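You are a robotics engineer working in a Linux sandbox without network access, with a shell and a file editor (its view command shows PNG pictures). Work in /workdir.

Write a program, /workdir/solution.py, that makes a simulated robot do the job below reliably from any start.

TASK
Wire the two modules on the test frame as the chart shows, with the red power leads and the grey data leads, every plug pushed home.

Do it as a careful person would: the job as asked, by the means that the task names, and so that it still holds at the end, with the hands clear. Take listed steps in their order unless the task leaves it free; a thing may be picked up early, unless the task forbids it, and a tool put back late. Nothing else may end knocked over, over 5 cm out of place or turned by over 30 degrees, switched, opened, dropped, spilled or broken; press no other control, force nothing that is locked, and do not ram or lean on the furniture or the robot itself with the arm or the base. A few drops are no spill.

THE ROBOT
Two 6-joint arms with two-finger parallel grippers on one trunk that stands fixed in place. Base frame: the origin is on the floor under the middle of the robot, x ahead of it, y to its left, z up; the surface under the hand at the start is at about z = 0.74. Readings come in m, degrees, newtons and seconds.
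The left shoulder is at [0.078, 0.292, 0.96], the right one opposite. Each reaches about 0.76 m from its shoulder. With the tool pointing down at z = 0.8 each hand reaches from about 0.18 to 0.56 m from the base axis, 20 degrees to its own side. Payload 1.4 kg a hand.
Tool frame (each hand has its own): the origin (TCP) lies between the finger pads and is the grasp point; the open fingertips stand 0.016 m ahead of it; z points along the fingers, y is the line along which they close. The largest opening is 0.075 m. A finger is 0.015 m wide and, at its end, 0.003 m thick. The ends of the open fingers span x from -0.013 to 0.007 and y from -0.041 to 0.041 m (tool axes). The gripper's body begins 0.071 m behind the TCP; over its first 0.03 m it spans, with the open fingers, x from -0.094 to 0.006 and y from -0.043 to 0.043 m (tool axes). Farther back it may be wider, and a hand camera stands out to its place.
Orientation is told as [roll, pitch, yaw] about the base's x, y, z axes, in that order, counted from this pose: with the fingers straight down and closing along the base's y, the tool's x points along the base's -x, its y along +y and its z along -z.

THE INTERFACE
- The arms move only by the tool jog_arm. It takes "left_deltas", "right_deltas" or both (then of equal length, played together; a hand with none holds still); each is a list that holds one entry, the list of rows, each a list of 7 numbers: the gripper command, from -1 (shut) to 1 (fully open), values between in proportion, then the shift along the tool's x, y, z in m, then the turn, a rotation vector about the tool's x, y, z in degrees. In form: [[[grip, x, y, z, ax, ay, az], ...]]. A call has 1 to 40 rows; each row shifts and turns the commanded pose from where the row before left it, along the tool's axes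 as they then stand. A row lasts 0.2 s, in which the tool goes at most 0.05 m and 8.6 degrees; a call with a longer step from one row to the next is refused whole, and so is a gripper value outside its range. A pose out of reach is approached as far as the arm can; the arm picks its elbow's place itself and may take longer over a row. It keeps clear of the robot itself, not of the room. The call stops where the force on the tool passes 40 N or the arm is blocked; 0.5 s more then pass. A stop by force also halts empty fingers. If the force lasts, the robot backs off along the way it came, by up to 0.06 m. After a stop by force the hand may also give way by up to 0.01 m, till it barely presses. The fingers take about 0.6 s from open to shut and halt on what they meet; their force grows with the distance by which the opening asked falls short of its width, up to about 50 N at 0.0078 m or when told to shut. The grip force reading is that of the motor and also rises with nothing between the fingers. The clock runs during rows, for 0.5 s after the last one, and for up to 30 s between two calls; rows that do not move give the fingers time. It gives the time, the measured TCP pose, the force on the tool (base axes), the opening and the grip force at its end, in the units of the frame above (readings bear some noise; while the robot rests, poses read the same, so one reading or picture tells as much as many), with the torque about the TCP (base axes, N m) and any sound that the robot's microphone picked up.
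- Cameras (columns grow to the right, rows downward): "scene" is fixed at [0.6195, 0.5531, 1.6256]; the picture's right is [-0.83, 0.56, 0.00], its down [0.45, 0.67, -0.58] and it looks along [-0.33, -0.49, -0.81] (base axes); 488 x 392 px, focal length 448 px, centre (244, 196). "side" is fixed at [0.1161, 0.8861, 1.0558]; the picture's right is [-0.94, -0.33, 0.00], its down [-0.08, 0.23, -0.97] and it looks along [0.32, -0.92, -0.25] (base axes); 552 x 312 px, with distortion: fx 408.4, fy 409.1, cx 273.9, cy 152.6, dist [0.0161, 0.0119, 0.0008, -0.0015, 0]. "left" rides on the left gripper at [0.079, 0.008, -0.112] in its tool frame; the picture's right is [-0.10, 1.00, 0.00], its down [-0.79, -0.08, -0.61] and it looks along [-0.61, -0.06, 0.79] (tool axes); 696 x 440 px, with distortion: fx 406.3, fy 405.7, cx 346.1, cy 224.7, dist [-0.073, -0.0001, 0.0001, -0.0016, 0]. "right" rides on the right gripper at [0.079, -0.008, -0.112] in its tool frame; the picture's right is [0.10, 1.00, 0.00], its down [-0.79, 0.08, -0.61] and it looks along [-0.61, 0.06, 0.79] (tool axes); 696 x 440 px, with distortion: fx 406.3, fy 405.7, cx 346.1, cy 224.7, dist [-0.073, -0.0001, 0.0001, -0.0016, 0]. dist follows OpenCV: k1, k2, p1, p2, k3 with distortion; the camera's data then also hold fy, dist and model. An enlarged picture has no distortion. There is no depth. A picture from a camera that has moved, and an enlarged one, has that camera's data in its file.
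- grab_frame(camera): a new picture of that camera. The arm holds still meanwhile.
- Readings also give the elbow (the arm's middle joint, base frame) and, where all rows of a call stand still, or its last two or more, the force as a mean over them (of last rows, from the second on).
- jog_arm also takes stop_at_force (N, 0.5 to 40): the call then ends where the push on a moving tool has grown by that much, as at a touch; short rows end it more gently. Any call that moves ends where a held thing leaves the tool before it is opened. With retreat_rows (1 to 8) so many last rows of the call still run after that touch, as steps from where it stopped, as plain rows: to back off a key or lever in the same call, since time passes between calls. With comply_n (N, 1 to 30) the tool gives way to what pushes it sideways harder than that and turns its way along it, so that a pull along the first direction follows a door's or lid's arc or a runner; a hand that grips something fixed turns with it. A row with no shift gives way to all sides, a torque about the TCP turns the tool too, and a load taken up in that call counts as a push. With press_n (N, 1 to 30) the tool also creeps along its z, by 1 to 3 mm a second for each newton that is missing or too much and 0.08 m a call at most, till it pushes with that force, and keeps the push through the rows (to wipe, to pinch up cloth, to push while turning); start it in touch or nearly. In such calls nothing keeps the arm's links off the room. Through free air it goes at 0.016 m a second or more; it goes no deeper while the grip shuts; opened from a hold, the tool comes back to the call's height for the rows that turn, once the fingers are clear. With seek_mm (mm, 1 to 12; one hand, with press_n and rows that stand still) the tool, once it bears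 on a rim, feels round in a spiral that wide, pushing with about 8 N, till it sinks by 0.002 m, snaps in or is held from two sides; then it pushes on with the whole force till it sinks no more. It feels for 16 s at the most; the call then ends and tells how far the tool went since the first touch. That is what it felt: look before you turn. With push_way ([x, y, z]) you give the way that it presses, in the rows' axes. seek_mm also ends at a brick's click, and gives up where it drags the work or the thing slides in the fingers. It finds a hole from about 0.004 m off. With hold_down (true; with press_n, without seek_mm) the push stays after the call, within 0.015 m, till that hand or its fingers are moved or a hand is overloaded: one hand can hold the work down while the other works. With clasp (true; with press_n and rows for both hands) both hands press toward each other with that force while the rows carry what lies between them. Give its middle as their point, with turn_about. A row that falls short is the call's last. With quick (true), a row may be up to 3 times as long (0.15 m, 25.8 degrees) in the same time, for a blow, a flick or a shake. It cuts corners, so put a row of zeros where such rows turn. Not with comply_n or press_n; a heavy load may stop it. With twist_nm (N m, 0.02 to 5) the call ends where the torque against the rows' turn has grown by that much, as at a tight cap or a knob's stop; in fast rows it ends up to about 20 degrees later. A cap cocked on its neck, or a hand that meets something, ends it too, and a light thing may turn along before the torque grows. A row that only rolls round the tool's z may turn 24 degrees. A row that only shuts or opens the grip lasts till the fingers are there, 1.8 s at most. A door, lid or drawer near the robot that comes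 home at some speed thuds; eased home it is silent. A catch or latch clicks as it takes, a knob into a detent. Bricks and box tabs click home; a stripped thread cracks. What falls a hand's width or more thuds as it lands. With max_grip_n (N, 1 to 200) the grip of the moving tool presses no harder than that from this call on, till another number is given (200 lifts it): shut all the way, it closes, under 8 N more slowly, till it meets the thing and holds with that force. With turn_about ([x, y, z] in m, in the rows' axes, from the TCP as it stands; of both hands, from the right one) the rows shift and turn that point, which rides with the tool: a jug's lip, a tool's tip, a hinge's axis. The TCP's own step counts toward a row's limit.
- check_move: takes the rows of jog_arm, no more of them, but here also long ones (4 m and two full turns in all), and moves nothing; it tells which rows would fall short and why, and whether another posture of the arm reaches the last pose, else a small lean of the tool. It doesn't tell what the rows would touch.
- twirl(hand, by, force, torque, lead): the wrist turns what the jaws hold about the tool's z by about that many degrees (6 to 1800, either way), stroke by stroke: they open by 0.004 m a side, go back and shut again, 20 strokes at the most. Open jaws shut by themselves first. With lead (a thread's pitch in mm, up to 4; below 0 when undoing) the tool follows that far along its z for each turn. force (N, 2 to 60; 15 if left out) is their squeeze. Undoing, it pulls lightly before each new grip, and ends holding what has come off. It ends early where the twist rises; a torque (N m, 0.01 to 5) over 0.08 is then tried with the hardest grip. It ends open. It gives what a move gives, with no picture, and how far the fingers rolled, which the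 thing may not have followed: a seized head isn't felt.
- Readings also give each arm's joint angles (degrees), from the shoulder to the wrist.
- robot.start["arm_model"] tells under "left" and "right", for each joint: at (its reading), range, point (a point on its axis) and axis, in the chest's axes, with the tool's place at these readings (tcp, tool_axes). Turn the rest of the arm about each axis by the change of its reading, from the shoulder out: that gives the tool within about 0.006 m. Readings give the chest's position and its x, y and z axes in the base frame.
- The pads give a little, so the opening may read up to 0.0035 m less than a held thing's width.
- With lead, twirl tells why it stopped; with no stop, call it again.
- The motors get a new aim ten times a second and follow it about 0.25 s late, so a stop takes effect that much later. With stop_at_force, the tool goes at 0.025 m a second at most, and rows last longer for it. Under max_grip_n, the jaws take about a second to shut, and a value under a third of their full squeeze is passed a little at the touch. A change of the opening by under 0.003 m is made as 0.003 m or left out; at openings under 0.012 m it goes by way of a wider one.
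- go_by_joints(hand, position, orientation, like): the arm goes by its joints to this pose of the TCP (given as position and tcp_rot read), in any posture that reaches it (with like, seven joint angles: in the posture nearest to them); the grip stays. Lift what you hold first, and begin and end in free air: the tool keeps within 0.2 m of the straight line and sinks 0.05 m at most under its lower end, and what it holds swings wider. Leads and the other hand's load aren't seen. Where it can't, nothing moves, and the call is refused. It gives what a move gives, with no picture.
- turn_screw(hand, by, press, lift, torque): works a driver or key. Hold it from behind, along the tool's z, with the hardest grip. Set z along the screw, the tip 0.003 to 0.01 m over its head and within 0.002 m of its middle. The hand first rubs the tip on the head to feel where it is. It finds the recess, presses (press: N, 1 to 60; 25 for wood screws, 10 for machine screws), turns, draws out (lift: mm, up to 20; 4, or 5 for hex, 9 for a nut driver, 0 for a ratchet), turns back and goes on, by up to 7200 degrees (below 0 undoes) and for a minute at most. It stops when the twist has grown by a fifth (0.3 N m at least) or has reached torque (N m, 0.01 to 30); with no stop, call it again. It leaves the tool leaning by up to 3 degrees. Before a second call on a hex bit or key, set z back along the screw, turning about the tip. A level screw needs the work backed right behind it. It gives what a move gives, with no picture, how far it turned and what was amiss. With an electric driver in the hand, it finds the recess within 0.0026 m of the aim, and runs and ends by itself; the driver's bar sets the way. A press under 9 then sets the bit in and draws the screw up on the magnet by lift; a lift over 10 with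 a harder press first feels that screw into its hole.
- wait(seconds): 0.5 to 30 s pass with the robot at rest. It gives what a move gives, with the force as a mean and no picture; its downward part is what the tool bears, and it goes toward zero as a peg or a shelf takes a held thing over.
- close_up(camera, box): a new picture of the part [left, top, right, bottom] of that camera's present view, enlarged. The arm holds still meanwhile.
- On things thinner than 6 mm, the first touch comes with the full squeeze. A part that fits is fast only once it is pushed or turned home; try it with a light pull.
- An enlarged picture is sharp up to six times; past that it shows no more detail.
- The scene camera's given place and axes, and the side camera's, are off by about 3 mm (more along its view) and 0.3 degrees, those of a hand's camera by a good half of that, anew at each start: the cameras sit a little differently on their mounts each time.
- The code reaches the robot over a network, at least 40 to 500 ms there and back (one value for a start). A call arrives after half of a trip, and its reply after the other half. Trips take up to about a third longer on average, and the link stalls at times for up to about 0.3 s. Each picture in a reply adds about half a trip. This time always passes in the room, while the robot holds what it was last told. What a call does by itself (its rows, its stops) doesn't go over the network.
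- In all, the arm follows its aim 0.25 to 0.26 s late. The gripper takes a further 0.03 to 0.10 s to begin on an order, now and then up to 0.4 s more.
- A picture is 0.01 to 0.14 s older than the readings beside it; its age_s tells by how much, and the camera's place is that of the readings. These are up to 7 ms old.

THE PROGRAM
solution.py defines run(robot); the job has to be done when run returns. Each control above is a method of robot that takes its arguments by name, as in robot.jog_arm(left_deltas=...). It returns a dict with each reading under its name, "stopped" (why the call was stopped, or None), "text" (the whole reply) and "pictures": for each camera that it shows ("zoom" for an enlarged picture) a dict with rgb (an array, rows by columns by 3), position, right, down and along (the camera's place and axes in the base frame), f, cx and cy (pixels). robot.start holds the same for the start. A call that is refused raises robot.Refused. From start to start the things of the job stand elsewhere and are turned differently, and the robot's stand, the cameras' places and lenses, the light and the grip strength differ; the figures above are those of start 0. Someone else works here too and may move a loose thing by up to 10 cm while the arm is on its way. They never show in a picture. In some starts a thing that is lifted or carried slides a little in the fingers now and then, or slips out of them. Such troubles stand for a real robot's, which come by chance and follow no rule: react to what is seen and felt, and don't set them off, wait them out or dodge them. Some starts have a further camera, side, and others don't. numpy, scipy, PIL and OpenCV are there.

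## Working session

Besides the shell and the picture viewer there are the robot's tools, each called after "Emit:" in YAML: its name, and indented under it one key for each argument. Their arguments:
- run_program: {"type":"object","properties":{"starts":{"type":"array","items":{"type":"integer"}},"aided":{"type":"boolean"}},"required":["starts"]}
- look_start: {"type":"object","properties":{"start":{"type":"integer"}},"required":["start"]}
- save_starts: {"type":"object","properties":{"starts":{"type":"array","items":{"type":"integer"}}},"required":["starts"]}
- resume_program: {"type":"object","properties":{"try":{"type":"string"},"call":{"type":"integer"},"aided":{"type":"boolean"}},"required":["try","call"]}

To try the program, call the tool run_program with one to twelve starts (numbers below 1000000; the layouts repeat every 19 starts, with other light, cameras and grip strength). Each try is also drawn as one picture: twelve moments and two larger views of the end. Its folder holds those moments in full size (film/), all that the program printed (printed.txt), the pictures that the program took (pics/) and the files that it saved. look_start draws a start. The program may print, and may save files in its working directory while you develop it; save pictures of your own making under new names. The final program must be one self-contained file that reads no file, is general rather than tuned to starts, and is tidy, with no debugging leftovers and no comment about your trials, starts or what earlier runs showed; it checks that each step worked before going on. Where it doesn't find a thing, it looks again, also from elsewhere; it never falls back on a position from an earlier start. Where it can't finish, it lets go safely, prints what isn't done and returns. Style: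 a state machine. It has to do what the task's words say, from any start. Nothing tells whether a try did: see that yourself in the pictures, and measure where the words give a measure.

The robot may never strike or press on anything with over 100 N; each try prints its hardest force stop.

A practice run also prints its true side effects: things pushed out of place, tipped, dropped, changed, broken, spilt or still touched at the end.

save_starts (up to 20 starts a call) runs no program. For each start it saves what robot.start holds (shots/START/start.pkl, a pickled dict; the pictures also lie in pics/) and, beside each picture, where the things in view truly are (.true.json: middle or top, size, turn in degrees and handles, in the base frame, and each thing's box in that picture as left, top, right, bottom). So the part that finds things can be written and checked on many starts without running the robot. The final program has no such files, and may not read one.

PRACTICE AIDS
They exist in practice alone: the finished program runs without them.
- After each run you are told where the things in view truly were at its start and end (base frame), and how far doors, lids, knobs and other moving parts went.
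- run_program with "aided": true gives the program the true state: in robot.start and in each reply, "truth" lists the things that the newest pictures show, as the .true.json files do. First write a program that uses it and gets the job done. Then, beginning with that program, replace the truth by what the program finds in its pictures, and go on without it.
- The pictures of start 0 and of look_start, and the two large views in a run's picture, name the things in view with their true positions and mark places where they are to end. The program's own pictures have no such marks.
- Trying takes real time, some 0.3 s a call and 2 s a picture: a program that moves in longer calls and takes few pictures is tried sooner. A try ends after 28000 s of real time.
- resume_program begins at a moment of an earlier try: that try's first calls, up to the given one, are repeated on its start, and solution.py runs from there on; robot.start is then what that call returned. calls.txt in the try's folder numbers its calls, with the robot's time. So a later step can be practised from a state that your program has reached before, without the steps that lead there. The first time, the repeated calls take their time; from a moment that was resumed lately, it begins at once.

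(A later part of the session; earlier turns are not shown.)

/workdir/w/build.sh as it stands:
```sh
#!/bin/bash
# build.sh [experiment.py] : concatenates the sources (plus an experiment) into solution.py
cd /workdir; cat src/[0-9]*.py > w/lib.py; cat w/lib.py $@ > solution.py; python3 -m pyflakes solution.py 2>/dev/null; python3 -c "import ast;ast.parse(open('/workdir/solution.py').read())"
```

Emit:
run_program:
  starts: [250875,541645,24857,936649,945580,619237,197989,908039,710972,631781,627963,420142]

```text
start 250875: the program ran to its end; ended at 1348 s after 870 calls; force stops 0; side effects: none; picture: runs/068_start250875/film.png
truly, at the start (base frame, m): red power lead middle [0.518, 0.297, 0.743]; power plug middle [0.414, 0.347, 0.746], turned -105.0 degrees; power plug middle [0.403, 0.307, 0.746], turned -105.0 degrees; red power lead middle [0.424, 0.128, 0.744]; power plug middle [0.318, 0.109, 0.746], turned -84.0 degrees; power plug middle [0.322, 0.067, 0.746], turned -84.0 degrees; grey data lead middle [0.439, -0.258, 0.743]; data plug middle [0.325, -0.228, 0.746], turned -89.0 degrees; data plug middle [0.326, -0.27, 0.746], turned -89.0 degrees; grey data lead middle [0.512, -0.433, 0.743]; data plug middle [0.397, -0.413, 0.746], turned -89.0 degrees; data plug middle [0.398, -0.455, 0.746], turned -89.0 degrees; relay middle [0.405, 0.445, 0.752], turned -89.0 degrees; fuse middle [0.325, 0.495, 0.752], turned -87.0 degrees
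truly, at the end (base frame, m): red power lead middle [0.505, 0.083, 0.88]; power plug middle [0.422, 0.063, 0.793], turned -90.0 degrees; power plug middle [0.522, 0.022, 0.789], turned -90.0 degrees; red power lead middle [0.531, -0.054, 0.833]; power plug middle [0.522, -0.142, 0.789], turned -90.0 degrees; power plug middle [0.422, -0.033, 0.793], turned -91.0 degrees; grey data lead middle [0.556, -0.061, 0.822]; data plug middle [0.522, -0.19, 0.789], turned -89.0 degrees; data plug middle [0.522, 0.07, 0.789], turned -91.0 degrees; grey data lead middle [0.491, -0.125, 0.812]; data plug middle [0.422, -0.181, 0.787], turned -90.0 degrees; data plug middle [0.522, -0.094, 0.789], turned 90.0 degrees; fuse middle [0.325, 0.495, 0.752], turned -87.0 degrees; relay middle [0.405, 0.445, 0.752], turned -89.0 degrees; receiver card middle [0.405, 0.52, 0.749], turned -94.0 degrees; hub board middle [0.485, 0.525, 0.75], turned -87.0 degrees
Setback: the plug in the hand can't be made out
Setback: the plug isn't where it was seen
All leads are plugged in.

start 541645: the program ran to its end; ended at 936 s after 628 calls; force stops 0; side effects: none; picture: runs/068_start541645/film.png
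truly, at the start (base frame, m): red power lead middle [0.374, 0.322, 0.743]; power plug middle [0.26, 0.301, 0.746], turned -69.0 degrees; power plug middle [0.275, 0.262, 0.746], turned -69.0 degrees; red power lead middle [0.498, 0.154, 0.743]; power plug middle [0.398, 0.211, 0.746], turned -112.0 degrees; power plug middle [0.382, 0.173, 0.746], turned -112.0 degrees; grey data lead middle [0.321, -0.239, 0.745]; data plug middle [0.24, -0.16, 0.746], turned -86.0 degrees; data plug middle [0.243, -0.202, 0.746], turned -86.0 degrees; grey data lead middle [0.357, -0.308, 0.743]; data plug middle [0.25, -0.263, 0.746], turned -103.0 degrees; data plug middle [0.241, -0.304, 0.746], turned -102.0 degrees; wiring chart middle [0.74, -0.069, 0.873], turned -94.0 degrees
truly, at the end (base frame, m): red power lead middle [0.459, 0.087, 0.874]; power plug middle [0.373, 0.063, 0.794], turned -90.0 degrees; power plug middle [0.472, 0.022, 0.789], turned -89.0 degrees; red power lead middle [0.471, -0.06, 0.813]; power plug middle [0.472, -0.142, 0.789], turned -88.0 degrees; power plug middle [0.372, -0.033, 0.793], turned -90.0 degrees; grey data lead middle [0.485, -0.059, 0.799]; data plug middle [0.472, 0.07, 0.789], turned -91.0 degrees; data plug middle [0.472, -0.19, 0.789], turned -90.0 degrees; grey data lead middle [0.455, -0.097, 0.816]; data plug middle [0.372, -0.181, 0.787], turned -89.0 degrees; data plug middle [0.472, -0.094, 0.789], turned -89.0 degrees
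All leads are plugged in.

start 24857: the program ran to its end; ended at 1183 s after 766 calls; force stops 0; side effects: none; picture: runs/068_start24857/film.png
truly, at the start (base frame, m): red power lead middle [0.446, 0.267, 0.743]; power plug middle [0.36, 0.345, 0.746], turned -122.0 degrees; power plug middle [0.338, 0.309, 0.746], turned -122.0 degrees; red power lead middle [0.323, 0.195, 0.743]; power plug middle [0.209, 0.216, 0.746], turned -90.0 degrees; power plug middle [0.209, 0.174, 0.746], turned -90.0 degrees; grey data lead middle [0.325, -0.25, 0.743]; data plug middle [0.214, -0.214, 0.746], turned -98.0 degrees; data plug middle [0.209, -0.256, 0.746], turned -98.0 degrees; grey data lead middle [0.311, -0.401, 0.743]; data plug middle [0.211, -0.343, 0.746], turned -109.0 degrees; data plug middle [0.197, -0.383, 0.746], turned -109.0 degrees; wiring chart middle [0.684, 0.106, 0.873], turned -80.0 degrees
truly, at the end (base frame, m): red power lead middle [0.406, 0.129, 0.883]; power plug middle [0.322, 0.113, 0.794], turned -90.0 degrees; power plug middle [0.422, 0.072, 0.789], turned -90.0 degrees; red power lead middle [0.388, -0.038, 0.791]; power plug middle [0.322, 0.017, 0.793], turned -90.0 degrees; power plug middle [0.422, -0.092, 0.789], turned -89.0 degrees; grey data lead middle [0.459, -0.01, 0.816]; data plug middle [0.422, -0.14, 0.789], turned -89.0 degrees; data plug middle [0.422, 0.12, 0.789], turned -91.0 degrees; grey data lead middle [0.422, -0.062, 0.812]; data plug middle [0.322, -0.131, 0.787], turned -89.0 degrees; data plug middle [0.422, -0.044, 0.789], turned -90.0 degrees; hub board middle [0.385, 0.575, 0.75], turned -87.0 degrees; power supply middle [0.475, 0.575, 0.755], turned -87.0 degrees
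Setback: stopped in row 3 (left hand): the held thing left the tool; the commanded pose is now the measured one
All leads are plugged in.

start 936649: the program ran to its end; ended at 1181 s after 685 calls; force stops 2, the hardest at 45 N; side effects: none; picture: runs/068_start936649/film.png
truly, at the start (base frame, m): red power lead middle [0.566, 0.333, 0.743]; power plug middle [0.453, 0.308, 0.746], turned -67.0 degrees; power plug middle [0.469, 0.27, 0.746], turned -67.0 degrees; red power lead middle [0.419, 0.172, 0.743]; power plug middle [0.304, 0.185, 0.746], turned -86.0 degrees; power plug middle [0.307, 0.143, 0.746], turned -86.0 degrees; grey data lead middle [0.603, -0.3, 0.743]; data plug middle [0.493, -0.262, 0.746], turned -99.0 degrees; data plug middle [0.487, -0.304, 0.746], turned -99.0 degrees; grey data lead middle [0.54, -0.37, 0.743]; data plug middle [0.424, -0.37, 0.746], turned -80.0 degrees; data plug middle [0.431, -0.411, 0.746], turned -80.0 degrees
truly, at the end (base frame, m): red power lead middle [0.503, 0.076, 0.885]; power plug middle [0.422, 0.063, 0.793], turned -91.0 degrees; power plug middle [0.522, 0.022, 0.79], turned -90.0 degrees; red power lead middle [0.518, -0.063, 0.808]; power plug middle [0.522, -0.142, 0.789], turned -88.0 degrees; power plug middle [0.422, -0.033, 0.793], turned -90.0 degrees; grey data lead middle [0.558, -0.06, 0.817]; data plug middle [0.522, -0.19, 0.789], turned -89.0 degrees; data plug middle [0.522, 0.07, 0.789], turned -91.0 degrees; grey data lead middle [0.521, -0.114, 0.833]; data plug middle [0.423, -0.181, 0.787], turned -90.0 degrees; data plug middle [0.522, -0.094, 0.789], turned -90.0 degrees; fuse middle [0.325, 0.495, 0.752], turned -87.0 degrees;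 relay middle [0.405, 0.445, 0.752], turned -89.0 degrees; fuse middle [0.325, 0.55, 0.752], turned -91.0 degrees; receiver card middle [0.405, 0.52, 0.749], turned -94.0 degrees
All leads are plugged in.

start 945580: the program ran to its end; ended at 1190 s after 816 calls; force stops 1, the hardest at 40 N; side effects: none; picture: runs/068_start945580/film.png
truly, at the start (base frame, m): red power lead middle [0.422, 0.229, 0.743]; power plug middle [0.321, 0.285, 0.746], turned -109.0 degrees; power plug middle [0.307, 0.246, 0.746], turned -109.0 degrees; red power lead middle [0.345, 0.158, 0.743]; power plug middle [0.229, 0.152, 0.746], turned -77.0 degrees; power plug middle [0.239, 0.111, 0.746], turned -77.0 degrees; grey data lead middle [0.392, -0.334, 0.743]; data plug middle [0.277, -0.325, 0.746], turned -84.0 degrees; data plug middle [0.281, -0.366, 0.746], turned -84.0 degrees; grey data lead middle [0.299, -0.431, 0.743]; data plug middle [0.196, -0.377, 0.746], turned -107.0 degrees; data plug middle [0.184, -0.417, 0.746], turned -107.0 degrees; wiring chart middle [0.665, -0.112, 0.873], turned -87.0 degrees; relay middle [0.305, 0.395, 0.752], turned -89.0 degrees
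truly, at the end (base frame, m): red power lead middle [0.401, 0.027, 0.886]; power plug middle [0.322, 0.013, 0.793], turned -90.0 degrees; power plug middle [0.422, -0.028, 0.789], turned -90.0 degrees; red power lead middle [0.417, -0.107, 0.803]; power plug middle [0.422, -0.193, 0.79], turned -89.0 degrees; power plug middle [0.323, -0.083, 0.793], turned -90.0 degrees; grey data lead middle [0.458, -0.11, 0.815]; data plug middle [0.422, -0.24, 0.789], turned -89.0 degrees; data plug middle [0.422, 0.02, 0.789], turned -91.0 degrees; grey data lead middle [0.421, -0.227, 0.805]; data plug middle [0.422, -0.144, 0.789], turned -90.0 degrees; data plug middle [0.322, -0.231, 0.787], turned -89.0 degrees; relay middle [0.305, 0.395, 0.752], turned -89.0 degrees; fuse middle [0.225, 0.445, 0.752], turned -87.0 degrees; receiver card middle [0.305, 0.47, 0.749], turned -94.0 degrees; fuse middle [0.225, 0.5, 0.752], turned -91.0 degrees
Setback: the plug can't be turned in the hand
Setback: the plug isn't where it was seen
All leads are plugged in.

start 619237: the program ran to its end; ended at 1240 s after 771 calls; force stops 0; side effects: none; picture: runs/068_start619237/film.png
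truly, at the start (base frame, m): red power lead middle [0.364, 0.458, 0.743]; power plug middle [0.257, 0.413, 0.746], turned -57.0 degrees; power plug middle [0.281, 0.378, 0.746], turned -57.0 degrees; red power lead middle [0.308, 0.26, 0.743]; power plug middle [0.192, 0.256, 0.746], turned -78.0 degrees; power plug middle [0.201, 0.215, 0.746], turned -78.0 degrees; grey data lead middle [0.306, -0.192, 0.743]; data plug middle [0.201, -0.146, 0.746], turned -106.0 degrees; data plug middle [0.189, -0.187, 0.746], turned -106.0 degrees; grey data lead middle [0.423, -0.313, 0.743]; data plug middle [0.329, -0.244, 0.746], turned -116.0 degrees; data plug middle [0.311, -0.282, 0.746], turned -116.0 degrees; wiring chart middle [0.673, 0.108, 0.873], turned -98.0 degrees; relay middle [0.305, 0.545, 0.752], turned -89.0 degrees
truly, at the end (base frame, m): red power lead middle [0.408, 0.184, 0.877]; power plug middle [0.323, 0.163, 0.793], turned -90.0 degrees; power plug middle [0.422, 0.122, 0.789], turned -89.0 degrees; red power lead middle [0.422, 0.035, 0.809]; power plug middle [0.422, -0.042, 0.789], turned -89.0 degrees; power plug middle [0.322, 0.067, 0.793], turned -89.0 degrees; grey data lead middle [0.412, -0.025, 0.817]; data plug middle [0.323, -0.081, 0.787], turned -90.0 degrees; data plug middle [0.422, 0.006, 0.789], turned 90.0 degrees; grey data lead middle [0.467, 0.05, 0.815]; data plug middle [0.422, -0.09, 0.789], turned -90.0 degrees; data plug middle [0.422, 0.17, 0.789], turned -91.0 degrees; relay middle [0.305, 0.545, 0.752], turned -89.0 degrees; fuse middle [0.225, 0.595, 0.752], turned -87.0 degrees; hub board middle [0.385, 0.625, 0.75], turned -87.0 degrees
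Setback: the plug in the hand can't be made out
All leads are plugged in.

start 197989: the program ran to its end; ended at 948 s after 651 calls; force stops 1, the hardest at 43 N; side effects: none; picture: runs/068_start197989/film.png
truly, at the start (base frame, m): red power lead middle [0.353, 0.358, 0.743]; power plug middle [0.239, 0.335, 0.746], turned -68.0 degrees; power plug middle [0.255, 0.296, 0.746], turned -68.0 degrees; red power lead middle [0.283, 0.173, 0.745]; power plug middle [0.218, 0.141, 0.746], turned -111.0 degrees; power plug middle [0.203, 0.101, 0.746], turned -111.0 degrees; grey data lead middle [0.363, -0.203, 0.743]; data plug middle [0.244, -0.204, 0.746], turned -65.0 degrees; data plug middle [0.262, -0.242, 0.746], turned -65.0 degrees; grey data lead middle [0.481, -0.403, 0.743]; data plug middle [0.383, -0.341, 0.746], turned -112.0 degrees; data plug middle [0.368, -0.38, 0.746], turned -112.0 degrees; wiring chart middle [0.676, 0.027, 0.873], turned -84.0 degrees; relay middle [0.305, 0.495, 0.752], turned -89.0 degrees
truly, at the end (base frame, m): red power lead middle [0.404, 0.131, 0.881]; power plug middle [0.322, 0.113, 0.793], turned -91.0 degrees; power plug middle [0.422, 0.072, 0.789], turned -90.0 degrees; red power lead middle [0.418, -0.013, 0.797]; power plug middle [0.422, -0.093, 0.789], turned -91.0 degrees; power plug middle [0.322, 0.017, 0.793], turned -90.0 degrees; grey data lead middle [0.459, -0.009, 0.825]; data plug middle [0.422, -0.14, 0.789], turned -89.0 degrees; data plug middle [0.422, 0.12, 0.789], turned -91.0 degrees; grey data lead middle [0.42, -0.061, 0.819]; data plug middle [0.322, -0.131, 0.787], turned -90.0 degrees; data plug middle [0.422, -0.044, 0.789], turned -90.0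 degrees; relay middle [0.305, 0.495, 0.752], turned -89.0 degrees; fuse middle [0.225, 0.545, 0.752], turned -87.0 degrees; receiver card middle [0.305, 0.57, 0.749], turned -94.0 degrees; fuse middle [0.225, 0.6, 0.752], turned -91.0 degrees
All leads are plugged in.

start 908039: the program ran to its end; ended at 929 s after 618 calls; force stops 0; side effects: none; picture: runs/068_start908039/film.png
truly, at the start (base frame, m): red power lead middle [0.535, 0.412, 0.743]; power plug middle [0.419, 0.407, 0.746], turned -77.0 degrees; power plug middle [0.429, 0.366, 0.746], turned -77.0 degrees; red power lead middle [0.355, 0.199, 0.743]; power plug middle [0.239, 0.2, 0.746], turned -80.0 degrees; power plug middle [0.246, 0.159, 0.746], turned -80.0 degrees; grey data lead middle [0.456, -0.229, 0.743]; data plug middle [0.34, -0.237, 0.746], turned -75.0 degrees; data plug middle [0.351, -0.278, 0.746], turned -75.0 degrees; grey data lead middle [0.367, -0.329, 0.743]; data plug middle [0.269, -0.266, 0.746], turned -110.0 degrees; data plug middle [0.254, -0.305, 0.746], turned -110.0 degrees
truly, at the end (base frame, m): red power lead middle [0.446, 0.12, 0.892]; power plug middle [0.372, 0.113, 0.793], turned -90.0 degrees; power plug middle [0.472, 0.072, 0.789], turned -90.0 degrees; red power lead middle [0.475, -0.014, 0.809]; power plug middle [0.472, -0.092, 0.789], turned -88.0 degrees; power plug middle [0.372, 0.017, 0.793], turned -90.0 degrees; grey data lead middle [0.518, 0.0, 0.808]; data plug middle [0.472, -0.14, 0.789], turned -90.0 degrees; data plug middle [0.472, 0.12, 0.789], turned -91.0 degrees; grey data lead middle [0.457, -0.046, 0.804]; data plug middle [0.372, -0.131, 0.787], turned -89.0 degrees; data plug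 middle [0.472, -0.044, 0.789], turned -90.0 degrees; relay middle [0.355, 0.495, 0.752], turned -89.0 degrees; fuse middle [0.275, 0.545, 0.752], turned -87.0 degrees; receiver card middle [0.355, 0.57, 0.749], turned -94.0 degrees; fuse middle [0.275, 0.6, 0.752], turned -91.0 degrees
All leads are plugged in.

start 710972: the program ran to its end; ended at 1057 s after 729 calls; force stops 0; side effects: none; picture: runs/068_start710972/film.png
truly, at the start (base frame, m): red power lead middle [0.379, 0.304, 0.743]; power plug middle [0.299, 0.387, 0.746], turned -126.0 degrees; power plug middle [0.274, 0.353, 0.746], turned -126.0 degrees; red power lead middle [0.37, 0.237, 0.747]; power plug middle [0.275, 0.292, 0.746], turned -119.0 degrees; power plug middle [0.254, 0.256, 0.746], turned -119.0 degrees; grey data lead middle [0.479, -0.168, 0.745]; data plug middle [0.363, -0.165, 0.746], turned -77.0 degrees; data plug middle [0.372, -0.206, 0.746], turned -77.0 degrees; grey data lead middle [0.449, -0.222, 0.743]; data plug middle [0.346, -0.274, 0.746], turned -53.0 degrees; data plug middle [0.371, -0.308, 0.746], turned -53.0 degrees; wiring chart middle [0.731, 0.155, 0.873], turned -89.0 degrees; relay middle [0.355, 0.545, 0.752], turned -89.0 degrees
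truly, at the end (base frame, m): red power lead middle [0.454, 0.179, 0.883]; power plug middle [0.372, 0.163, 0.793], turned -90.0 degrees; power plug middle [0.472, 0.122, 0.789], turned -89.0 degrees; red power lead middle [0.468, 0.031, 0.796]; power plug middle [0.472, -0.042, 0.789], turned -89.0 degrees; power plug middle [0.373, 0.067, 0.793], turned -89.0 degrees; grey data lead middle [0.457, 0.019, 0.804]; data plug middle [0.472, -0.09, 0.789], turned -91.0 degrees; data plug middle [0.472, 0.17, 0.789], turned -91.0 degrees; grey data lead middle [0.455, 0.009, 0.815]; data plug middle [0.372, -0.081, 0.787], turned -89.0 degrees; data plug middle [0.472, 0.006, 0.789], turned -90.0 degrees; relay middle [0.355, 0.545, 0.752], turned -89.0 degrees; hub board middle [0.435, 0.625, 0.75], turned -87.0 degrees
All leads are plugged in.

start 631781: the program ran to its end; ended at 1211 s after 675 calls; force stops 0; side effects: none; picture: runs/068_start631781/film.png
truly, at the start (base frame, m): red power lead middle [0.374, 0.322, 0.743]; power plug middle [0.26, 0.301, 0.746], turned -69.0 degrees; power plug middle [0.275, 0.262, 0.746], turned -69.0 degrees; red power lead middle [0.498, 0.154, 0.743]; power plug middle [0.398, 0.211, 0.746], turned -112.0 degrees; power plug middle [0.382, 0.173, 0.746], turned -112.0 degrees; grey data lead middle [0.321, -0.239, 0.745]; data plug middle [0.24, -0.16, 0.746], turned -86.0 degrees; data plug middle [0.243, -0.202, 0.746], turned -86.0 degrees; grey data lead middle [0.357, -0.308, 0.743]; data plug middle [0.25, -0.263, 0.746], turned -103.0 degrees; data plug middle [0.241, -0.304, 0.746], turned -102.0 degrees
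truly, at the end (base frame, m): red power lead middle [0.457, 0.086, 0.875]; power plug middle [0.372, 0.063, 0.793], turned -90.0 degrees; power plug middle [0.472, 0.022, 0.789], turned -89.0 degrees; red power lead middle [0.473, -0.068, 0.815]; power plug middle [0.472, -0.142, 0.789], turned -88.0 degrees; power plug middle [0.372, -0.033, 0.793], turned -90.0 degrees; grey data lead middle [0.488, -0.063, 0.799]; data plug middle [0.472, 0.07, 0.789], turned -90.0 degrees; data plug middle [0.472, -0.189, 0.789], turned -90.0 degrees; grey data lead middle [0.464, -0.107, 0.818]; data plug middle [0.372, -0.181, 0.787], turned -89.0 degrees; data plug middle [0.472, -0.093, 0.789], turned -91.0 degrees
All leads are plugged in.

start 627963: the program ran to its end; ended at 1805 s after 898 calls; force stops 0; side effects: none; picture: runs/068_start627963/film.png
truly, at the start (base frame, m): red power lead middle [0.51, 0.302, 0.743]; power plug middle [0.431, 0.388, 0.746], turned -127.0 degrees; power plug middle [0.406, 0.354, 0.746], turned -127.0 degrees; red power lead middle [0.404, 0.216, 0.743]; power plug middle [0.288, 0.221, 0.746], turned -82.0 degrees; power plug middle [0.294, 0.18, 0.746], turned -82.0 degrees; grey data lead middle [0.61, -0.258, 0.746]; data plug middle [0.502, -0.219, 0.747], turned -96.0 degrees; data plug middle [0.492, -0.266, 0.747], turned -99.0 degrees; grey data lead middle [0.59, -0.276, 0.744]; data plug middle [0.48, -0.316, 0.746], turned -58.0 degrees; data plug middle [0.503, -0.351, 0.746], turned -61.0 degrees; relay middle [0.405, 0.495, 0.752], turned -89.0 degrees; fuse middle [0.325, 0.545, 0.752], turned -87.0 degrees; wiring chart middle [0.777, 0.095, 0.873], turned -78.0 degrees
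truly, at the end (base frame, m): red power lead middle [0.502, 0.128, 0.885]; power plug middle [0.422, 0.113, 0.793], turned -91.0 degrees; power plug middle [0.522, 0.072, 0.789], turned -90.0 degrees; red power lead middle [0.524, -0.02, 0.801]; power plug middle [0.522, -0.092, 0.789], turned -89.0 degrees; power plug middle [0.422, 0.017, 0.793], turned -91.0 degrees; grey data lead middle [0.507, -0.028, 0.802]; data plug middle [0.522, -0.14, 0.789], turned -91.0 degrees; data plug middle [0.522, 0.12, 0.789], turned -91.0 degrees; grey data lead middle [0.522, -0.112, 0.804]; data plug middle [0.522, -0.044, 0.789], turned -91.0 degrees; data plug middle [0.422, -0.131, 0.787], turned -89.0 degrees; fuse middle [0.325, 0.545, 0.752], turned -87.0 degrees; relay middle [0.405, 0.495, 0.752], turned -89.0 degrees
Setback: the plug isn't where it was seen
Setback: the plug isn't where it was seen
All leads are plugged in.

start 420142: the program ran to its end; ended at 1050 s after 741 calls; force stops 0; side effects: none; picture: runs/068_start420142/film.png
truly, at the start (base frame, m): red power lead middle [0.532, 0.244, 0.743]; power plug middle [0.445, 0.32, 0.746], turned -121.0 degrees; power plug middle [0.424, 0.284, 0.746], turned -121.0 degrees; red power lead middle [0.353, 0.147, 0.76]; power plug middle [0.256, 0.205, 0.746], turned -101.0 degrees; power plug middle [0.248, 0.163, 0.746], turned -101.0 degrees; grey data lead middle [0.375, -0.26, 0.743]; data plug middle [0.279, -0.195, 0.746], turned -114.0 degrees; data plug middle [0.262, -0.233, 0.746], turned -114.0 degrees; grey data lead middle [0.402, -0.42, 0.743]; data plug middle [0.301, -0.362, 0.746], turned -110.0 degrees; data plug middle [0.287, -0.402, 0.746], turned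 -110.0 degrees; relay middle [0.355, 0.495, 0.752], turned -89.0 degrees
truly, at the end (base frame, m): red power lead middle [0.451, 0.123, 0.889]; power plug middle [0.372, 0.113, 0.794], turned -90.0 degrees; power plug middle [0.472, 0.072, 0.789], turned -90.0 degrees; red power lead middle [0.446, -0.052, 0.808]; power plug middle [0.472, -0.092, 0.789], turned -89.0 degrees; power plug middle [0.372, 0.017, 0.793], turned -90.0 degrees; grey data lead middle [0.517, -0.001, 0.807]; data plug middle [0.472, -0.14, 0.789], turned -90.0 degrees; data plug middle [0.472, 0.12, 0.789], turned -91.0 degrees; grey data lead middle [0.476, -0.066, 0.814]; data plug middle [0.373, -0.131, 0.787], turned -90.0 degrees; data plug middle [0.472, -0.044, 0.789], turned -89.0 degrees; relay middle [0.355, 0.495, 0.752], turned -89.0 degrees; fuse middle [0.275, 0.545, 0.752], turned -87.0 degrees; receiver card middle [0.355, 0.57, 0.749], turned -94.0 degrees; hub board middle [0.435, 0.575, 0.75], turned -87.0 degrees
All leads are plugged in.
```

```bash
cd /workdir; cp backup_next.py solution.py; w/s 068 250875 945580 619237 627963 24857; grep -c brush runs/068*/sum.txt | tr '\n' ' '; grep -l TILT runs/068*/sum.txt
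```

```text
== 068_start250875
32 S d(-95,-168,h1,t1,r-0)q0l5 H85(9,12) pv50 pr70 H14(-4,17) t3.9 * F-0.0 OK:green OUT
98 S d(25,-191,h-1,t2,r0)q9l99 slide106 d(20,-213,h1,t2,r0)q0l5 H85(9,12) pv122 pr141 H25(-5,18) t6.4 * F-0.4 OK:X
173 G <pop> pr181 H37(-4,13) t2.4 * F-0.3 OK:blue IN
205 S p(-100,127,h6,t-3,r0)q0l0 H94(12,12) pv225 pr245 H20(-2,22) t5.1 * F-1.5 OK:A
269 S p(-68,174,h-6,t-3,r0)q9l99 slide277 p(-80,200,h-5,t-3,r0)q0l5 H85(10,13) pv293 pr312 H14(-3,21) t3.7 * F-1.2 OK:C
336 G <pop> pr343 H19(-3,12) t3.9 * F-0.2 OK:green 5 V
373 G <pop> pr380 H18(-4,11) t6.4 * F-0.7 OK:C
412 S p(-20,368,h-15,t-3,r-0)q0l25 H60(5,17) pv426 pr441 H24(-3,21) t3.7 * F-0.4 OK:blue 5 V
467 S p(65,262,h-40,t-0,r0)q0l5 H85(9,12) pv481 pr500 H12(-3,21) t4.4 * F-0.4 OK:A
530 S d(-23,-354,h0,t1,r0)q0l25 H68(8,16) pv545 pr562 H28(-4,17) t6.4 * F-0.2 OK:Y
586 S d(16,-322,h56,t2,r0)q0l35 H67(5,18) pv599 pr616 !!623:in the hand can't be made out!! lay_down626
630 S d(-67,9,h-71,t29,r10)q9l99 slide654 !!664:isn't where it was seen!!
668 S start_over690
690 G <pop> lay_out697 pr702 H19(-3,12) t6.4 * F1.6 OK:Y
728 S d(7,-282,h121,t-1,r1)q0l20 H77(8,16) pv741 pr758 H32(-3,18) t5.6 * F-0.2 OK:green IN
786 V green OUT=1.1 green 5 V=0.4 Y=2.6 Y=2.1 Y=2.0
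801 G <pop> pr807 H17(-2,11) brush818 t3.6 * F-0.3 OK:Y
837 V green OUT=1.8 green OUT=0.7 green OUT=1.4 green 5 V=0.5 green IN=0.1 Y=0.7 blue IN=1.1 C=0.5 blue 5 V=0.2 A=0.4 finish868 END869
== 068_start945580
32 S d(-44,-215,h5,t1,r0)q0l15 H74(6,15) pv51 pr69 H23(-6,18) t3.7 * F-0.3 OK:green OUT
95 S d(24,-232,h8,t4,r0)q0l15 H79(7,13) pv113 pr132 H21(-5,16) t6.1 * F-0.3 OK:blue IN
160 S p(-83,221,h13,t-2,r-0)q0l30 H55(4,17) pv183 pr198 H17(-3,19) t6.4 * F-0.4 OK:A
224 S p(-33,230,h-21,t9,r8)q0l30 H66(6,16) pv239 pr255 H19(-4,20) * t0.8 OK:C
276 G <pop> pr283 H21(-3,11) * t1.0 OK:green 5 V
306 G <pop> pr313 H18(-3,11) t6.2 * F-0.4 OK:C
336 S p(-15,356,h-19,t-3,r-0)q0l30 H56(4,17) pv350 pr365 H19(-4,22) t4.0 * F-0.3 OK:blue 5 V
389 S p(74,253,h-41,t1,r0)q0l15 H78(8,14) pv403 pr422 H15(-4,22) t6.6 * F-0.1 OK:A
450 S d(-126,-267,h-18,t4,r-1)q0l25 H60(5,19) pv469 pr484 H28(-6,18) pv491 pr503 H28(-7,18) pv510 pr522 H27(-7,17) pv529 !!529:can't be turned in the hand!! lay_down532
536 S d(-61,-217,h-51,t2,r1)q9l99 slide543 d(-50,-207,h-53,t2,r-0)q9l99 slide552 !!562:isn't where it was seen!!
566 S d(-41,-204,h-58,t2,r-0)q0l35 H65(3,15) pv580 pr596 H21(-7,17) t1.9 * F0.0 OK:Y
620 S start_over650
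650 G <pop> lay_out657 pr662 H27(-0,12) pv669 pr681 H27(-1,12) pv688 pr700 H21(-2,13) t4.0 * F-0.3 OK:Y
724 S d(-26,-282,h70,t22,r178)q2l45 H58(4,15) pv737 pr753 H11(-3,17) t6.5 * F-0.1 OK:green IN
783 V green OUT=0.8 green 5 V=1.4 green 5 V=1.2 green 5 V=1.2 Y=0.3 green IN=1.1 blue IN=0.7 C=0.7 blue 5 V=0.3 A=0.4 finish814 END815
== 068_start619237
32 S d(9,-285,h-26,t2,r-0)q0l35 H57(1,19) pv55 pr70 H21(-6,19) t6.6 * F-0.3 OK:green OUT
98 S d(33,-273,h23,t8,r-7)q0l40 H56(5,17) pv120 pr135 H23(-4,19) t4.1 * F0.2 OK:X
167 G <pop> pr174 H21(-4,11) t4.3 * F0.1 OK:blue IN
200 S p(-121,175,h12,t-1,r-1)q0l5 H88(9,12) pv220 pr240 H12(-2,20) t4.4 * F-0.1 OK:A
272 S p(-36,204,h-11,t-1,r19)q0l25 H58(6,19) pv287 pr302 H21(-3,23) t2.6 * F-0.1 OK:green 5 V
332 G <pop> pr338 H18(-2,12) t6.4 * F-0.1 OK:C
362 S p(-41,338,h33,t-2,r-0)q0l20 H71(7,17) pv376 pr393 H14(-4,22) t3.7 * F-0.2 OK:blue 5 V
423 S p(57,234,h-31,t2,r0)q0l10 H77(9,14) pv436 pr454 H13(-1,21) t7.7 t3.9 * F0.0 OK:A
493 S d(-120,-186,h-17,t5,r-1)q0l35 H65(7,18) pv515 pr531 H17(-4,23) f5.1 t3.7 * F-0.3 OK:Y
559 S d(-30,-207,h11,t22,r2)q0l40 H60(4,17) pv572 pr588 !!595:in the hand can't be made out!! lay_down598
602 S start_over642
642 G <pop> lay_out649 pr654 H18(-3,13) t4.1 * F-0.3 OK:Y
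682 S d(32,-224,h102,t-10,r0)q0l-10 H96(7,10) pv695 pr716 H18(-6,19) f6.8 t6.3 * F-0.3 OK:green IN
744 V green OUT=0.8 green 5 V=0.5 Y=1.1 green IN=0.4 blue IN=0.5 C=0.5 blue 5 V=0.2 A=0.8 finish769 END770
== 068_start627963
32 S d(82,-210,h-6,t2,r0)q0l5 H85(8,12) lay_out48 pv54 pr74 H9(-3,17) t6.0 * F0.0 OK:green OUT
98 S start_over108
108 G <pop> lay_out115 pr120 H18(-3,13) t6.6 * F-0.0 OK:green OUT
148 S d(12,-244,h11,t2,r-0)q0l15 H78(8,13) pv163 pr182 H24(-5,17) t4.9 * F-0.1 OK:X
206 G <pop> pr213 H19(-3,12) t6.5 * F0.0 OK:blue IN
245 S p(-128,189,h8,t-3,r0)q0l10 H84(10,12) pv264 pr283 H12(-2,22) t4.2 * F-0.2 OK:A
307 S p(-38,212,h-14,t-3,r28)q9l99 slide315 !!323:isn't where it was seen!!
327 S p(-37,212,h-14,t-3,r28)q9l99 slide335 !!343:isn't where it was seen!!
347 S start_over353
353 G <pop> lay_out359 pr364 H19(-3,12) t4.6 * F-0.0 OK:A
388 S p(-5,288,h-47,t-3,r15)q0l20 H68(8,19) pv403 pr419 H15(-2,22) t7.3 t6.7 * F-0.7 OK:C
458 G <pop> pr465 H18(-2,10) t6.4 * F-0.2 OK:green 5 V
489 G <pop> pr496 H17(-3,12) t6.5 * F-0.3 OK:C
522 S p(-16,364,h-37,t-2,r0)q0l30 H55(5,17) pv536 pr551 H23(-4,21) t3.8 * F-0.7 OK:blue 5 V
575 S p(73,261,h-40,t1,r0)q0l10 H85(11,13) pv589 pr608 H12(-1,23) t4.4 * F-0.1 OK:A
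640 S d(103,-290,h-168,t4,r1)q9l99 slide648 d(122,-275,h-170,t4,r-1)q0l-10 lay_out663 lay_down668
672 S d(-120,-161,h-86,t-1,r-0)q0l30 H54(1,17) pv691 pr706 H19(-6,19) t6.3 * F-0.5 OK:Y
738 S start_over773
773 G <pop> lay_out780 pr785 H19(-4,12) t4.3 * F0.1 OK:Y
811 S d(8,-255,h66,t11,r1)q0l15 H71(9,15) pv824 pr841 H22(-2,17) t4.4 * F-0.6 OK:green IN
871 V green OUT=0.8 green 5 V=0.5 Y=1.0 green IN=0.6 blue IN=0.7 C=0.4 blue 5 V=0.2 A=0.2 finish896 END897
== 068_start24857
32 S d(-107,-205,h-8,t5,r-0)q0l35 H60(6,19) pv52 pr67 H23(-4,20) t4.2 * F-0.3 OK:green OUT
97 S d(22,-212,h1,t5,r0)q0l20 H71(6,15) pv116 pr131 H31(-0,20) t6.4 * F-0.1 OK:blue IN
159 S p(-112,184,h-0,t5,r6)q0l15 H79(9,14) pv182 !!189:row 3 (left hand): the held thing left the tool; the comman!!
192 S p(-37,216,h13,t-3,r0)q0l25 H62(5,17) pv218 pr234 H19(-5,21) t4.0 * F-0.1 OK:A
258 S start_over304
304 G <pop> lay_out311 pr316 H19(-3,11) t2.3 * F-0.1 OK:A
342 S p(5,244,h-51,t3,r90)q3l15 H74(9,15) pv357 pr374 H29(-2,19) t6.9 * F-0.9 OK:green 5 V
398 G <pop> pr404 H18(-1,12) * t1.4 OK:C
431 S p(17,320,h-26,t-3,r0)q0l30 H58(4,17) pv445 pr460 H17(-4,21) t4.7 * F-0.1 OK:blue 5 V
488 S p(79,264,h-43,t-1,r0)q0l10 H79(9,14) pv507 pr525 H14(-3,22) * t0.7 OK:A
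550 S d(-112,-334,h-20,t4,r-1)q0l35 H60(6,19) pv569 pr584 H23(-4,19) t2.5 * F-0.1 OK:Y
610 S d(-27,-293,h40,t1,r0)q0l25 H66(5,16) pv623 pr639 H23(-6,17) t6.3 * F-1.0 OK:green IN
671 V green OUT=0.7 green 5 V=0.3 Y=0.3 green IN=1.1 blue IN=0.9 C=1.9 C=1.8 C=2.0
696 G <pop> pr702 H18(-5,10) brush713 t5.1 * F-0.2 OK:C
736 V blue IN=1.5 blue IN=0.6 blue 5 V=0.5 A=1.1 C=0.4 green OUT=0.7 green 5 V=0.3 Y=0.2 green IN=1.1 finish764 END765
runs/068_start197989/sum.txt:0 runs/068_start24857/sum.txt:1 runs/068_start250875/sum.txt:1 runs/068_start420142/sum.txt:1 runs/068_start541645/sum.txt:0 runs/068_start619237/sum.txt:0 runs/068_start627963/sum.txt:0 runs/068_start631781/sum.txt:0 runs/068_start710972/sum.txt:2 runs/068_start908039/sum.txt:0 runs/068_start936649/sum.txt:0 runs/068_start945580/sum.txt:0 
```

```bash
cd /workdir && cp solution.py /tmp/sol_before.py && w/build.sh; cmp solution.py /tmp/sol_before.py && echo same; cmp solution.py backup_next.py && echo same_as_backup; wc solution.py; grep -n -i -E "truth|open\(|pickle|imwrite|imread|np\.load|np\.save|start [0-9]|trial|debug" solution.py | head
```

```text
same
same_as_backup
 1915 12553 97379 solution.py
1240:TOUCH, TRIAL_PUSH, FIRM_PUSH, HARD_PUSH = 3, 12, 30, 38  # newtons
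1242:PUSHES = [(TRIAL_PUSH, 0, 0.6), (FIRM_PUSH, 0, 1.2), (HARD_PUSH, 0, 2),
1243:          (TRIAL_PUSH, 5, 2), (HARD_PUSH, 0, 2), (TRIAL_PUSH, -10, 2), (HARD_PUSH, 0, 2)]
1534:        """Learns how each arm's readings differ from the truth."""
```

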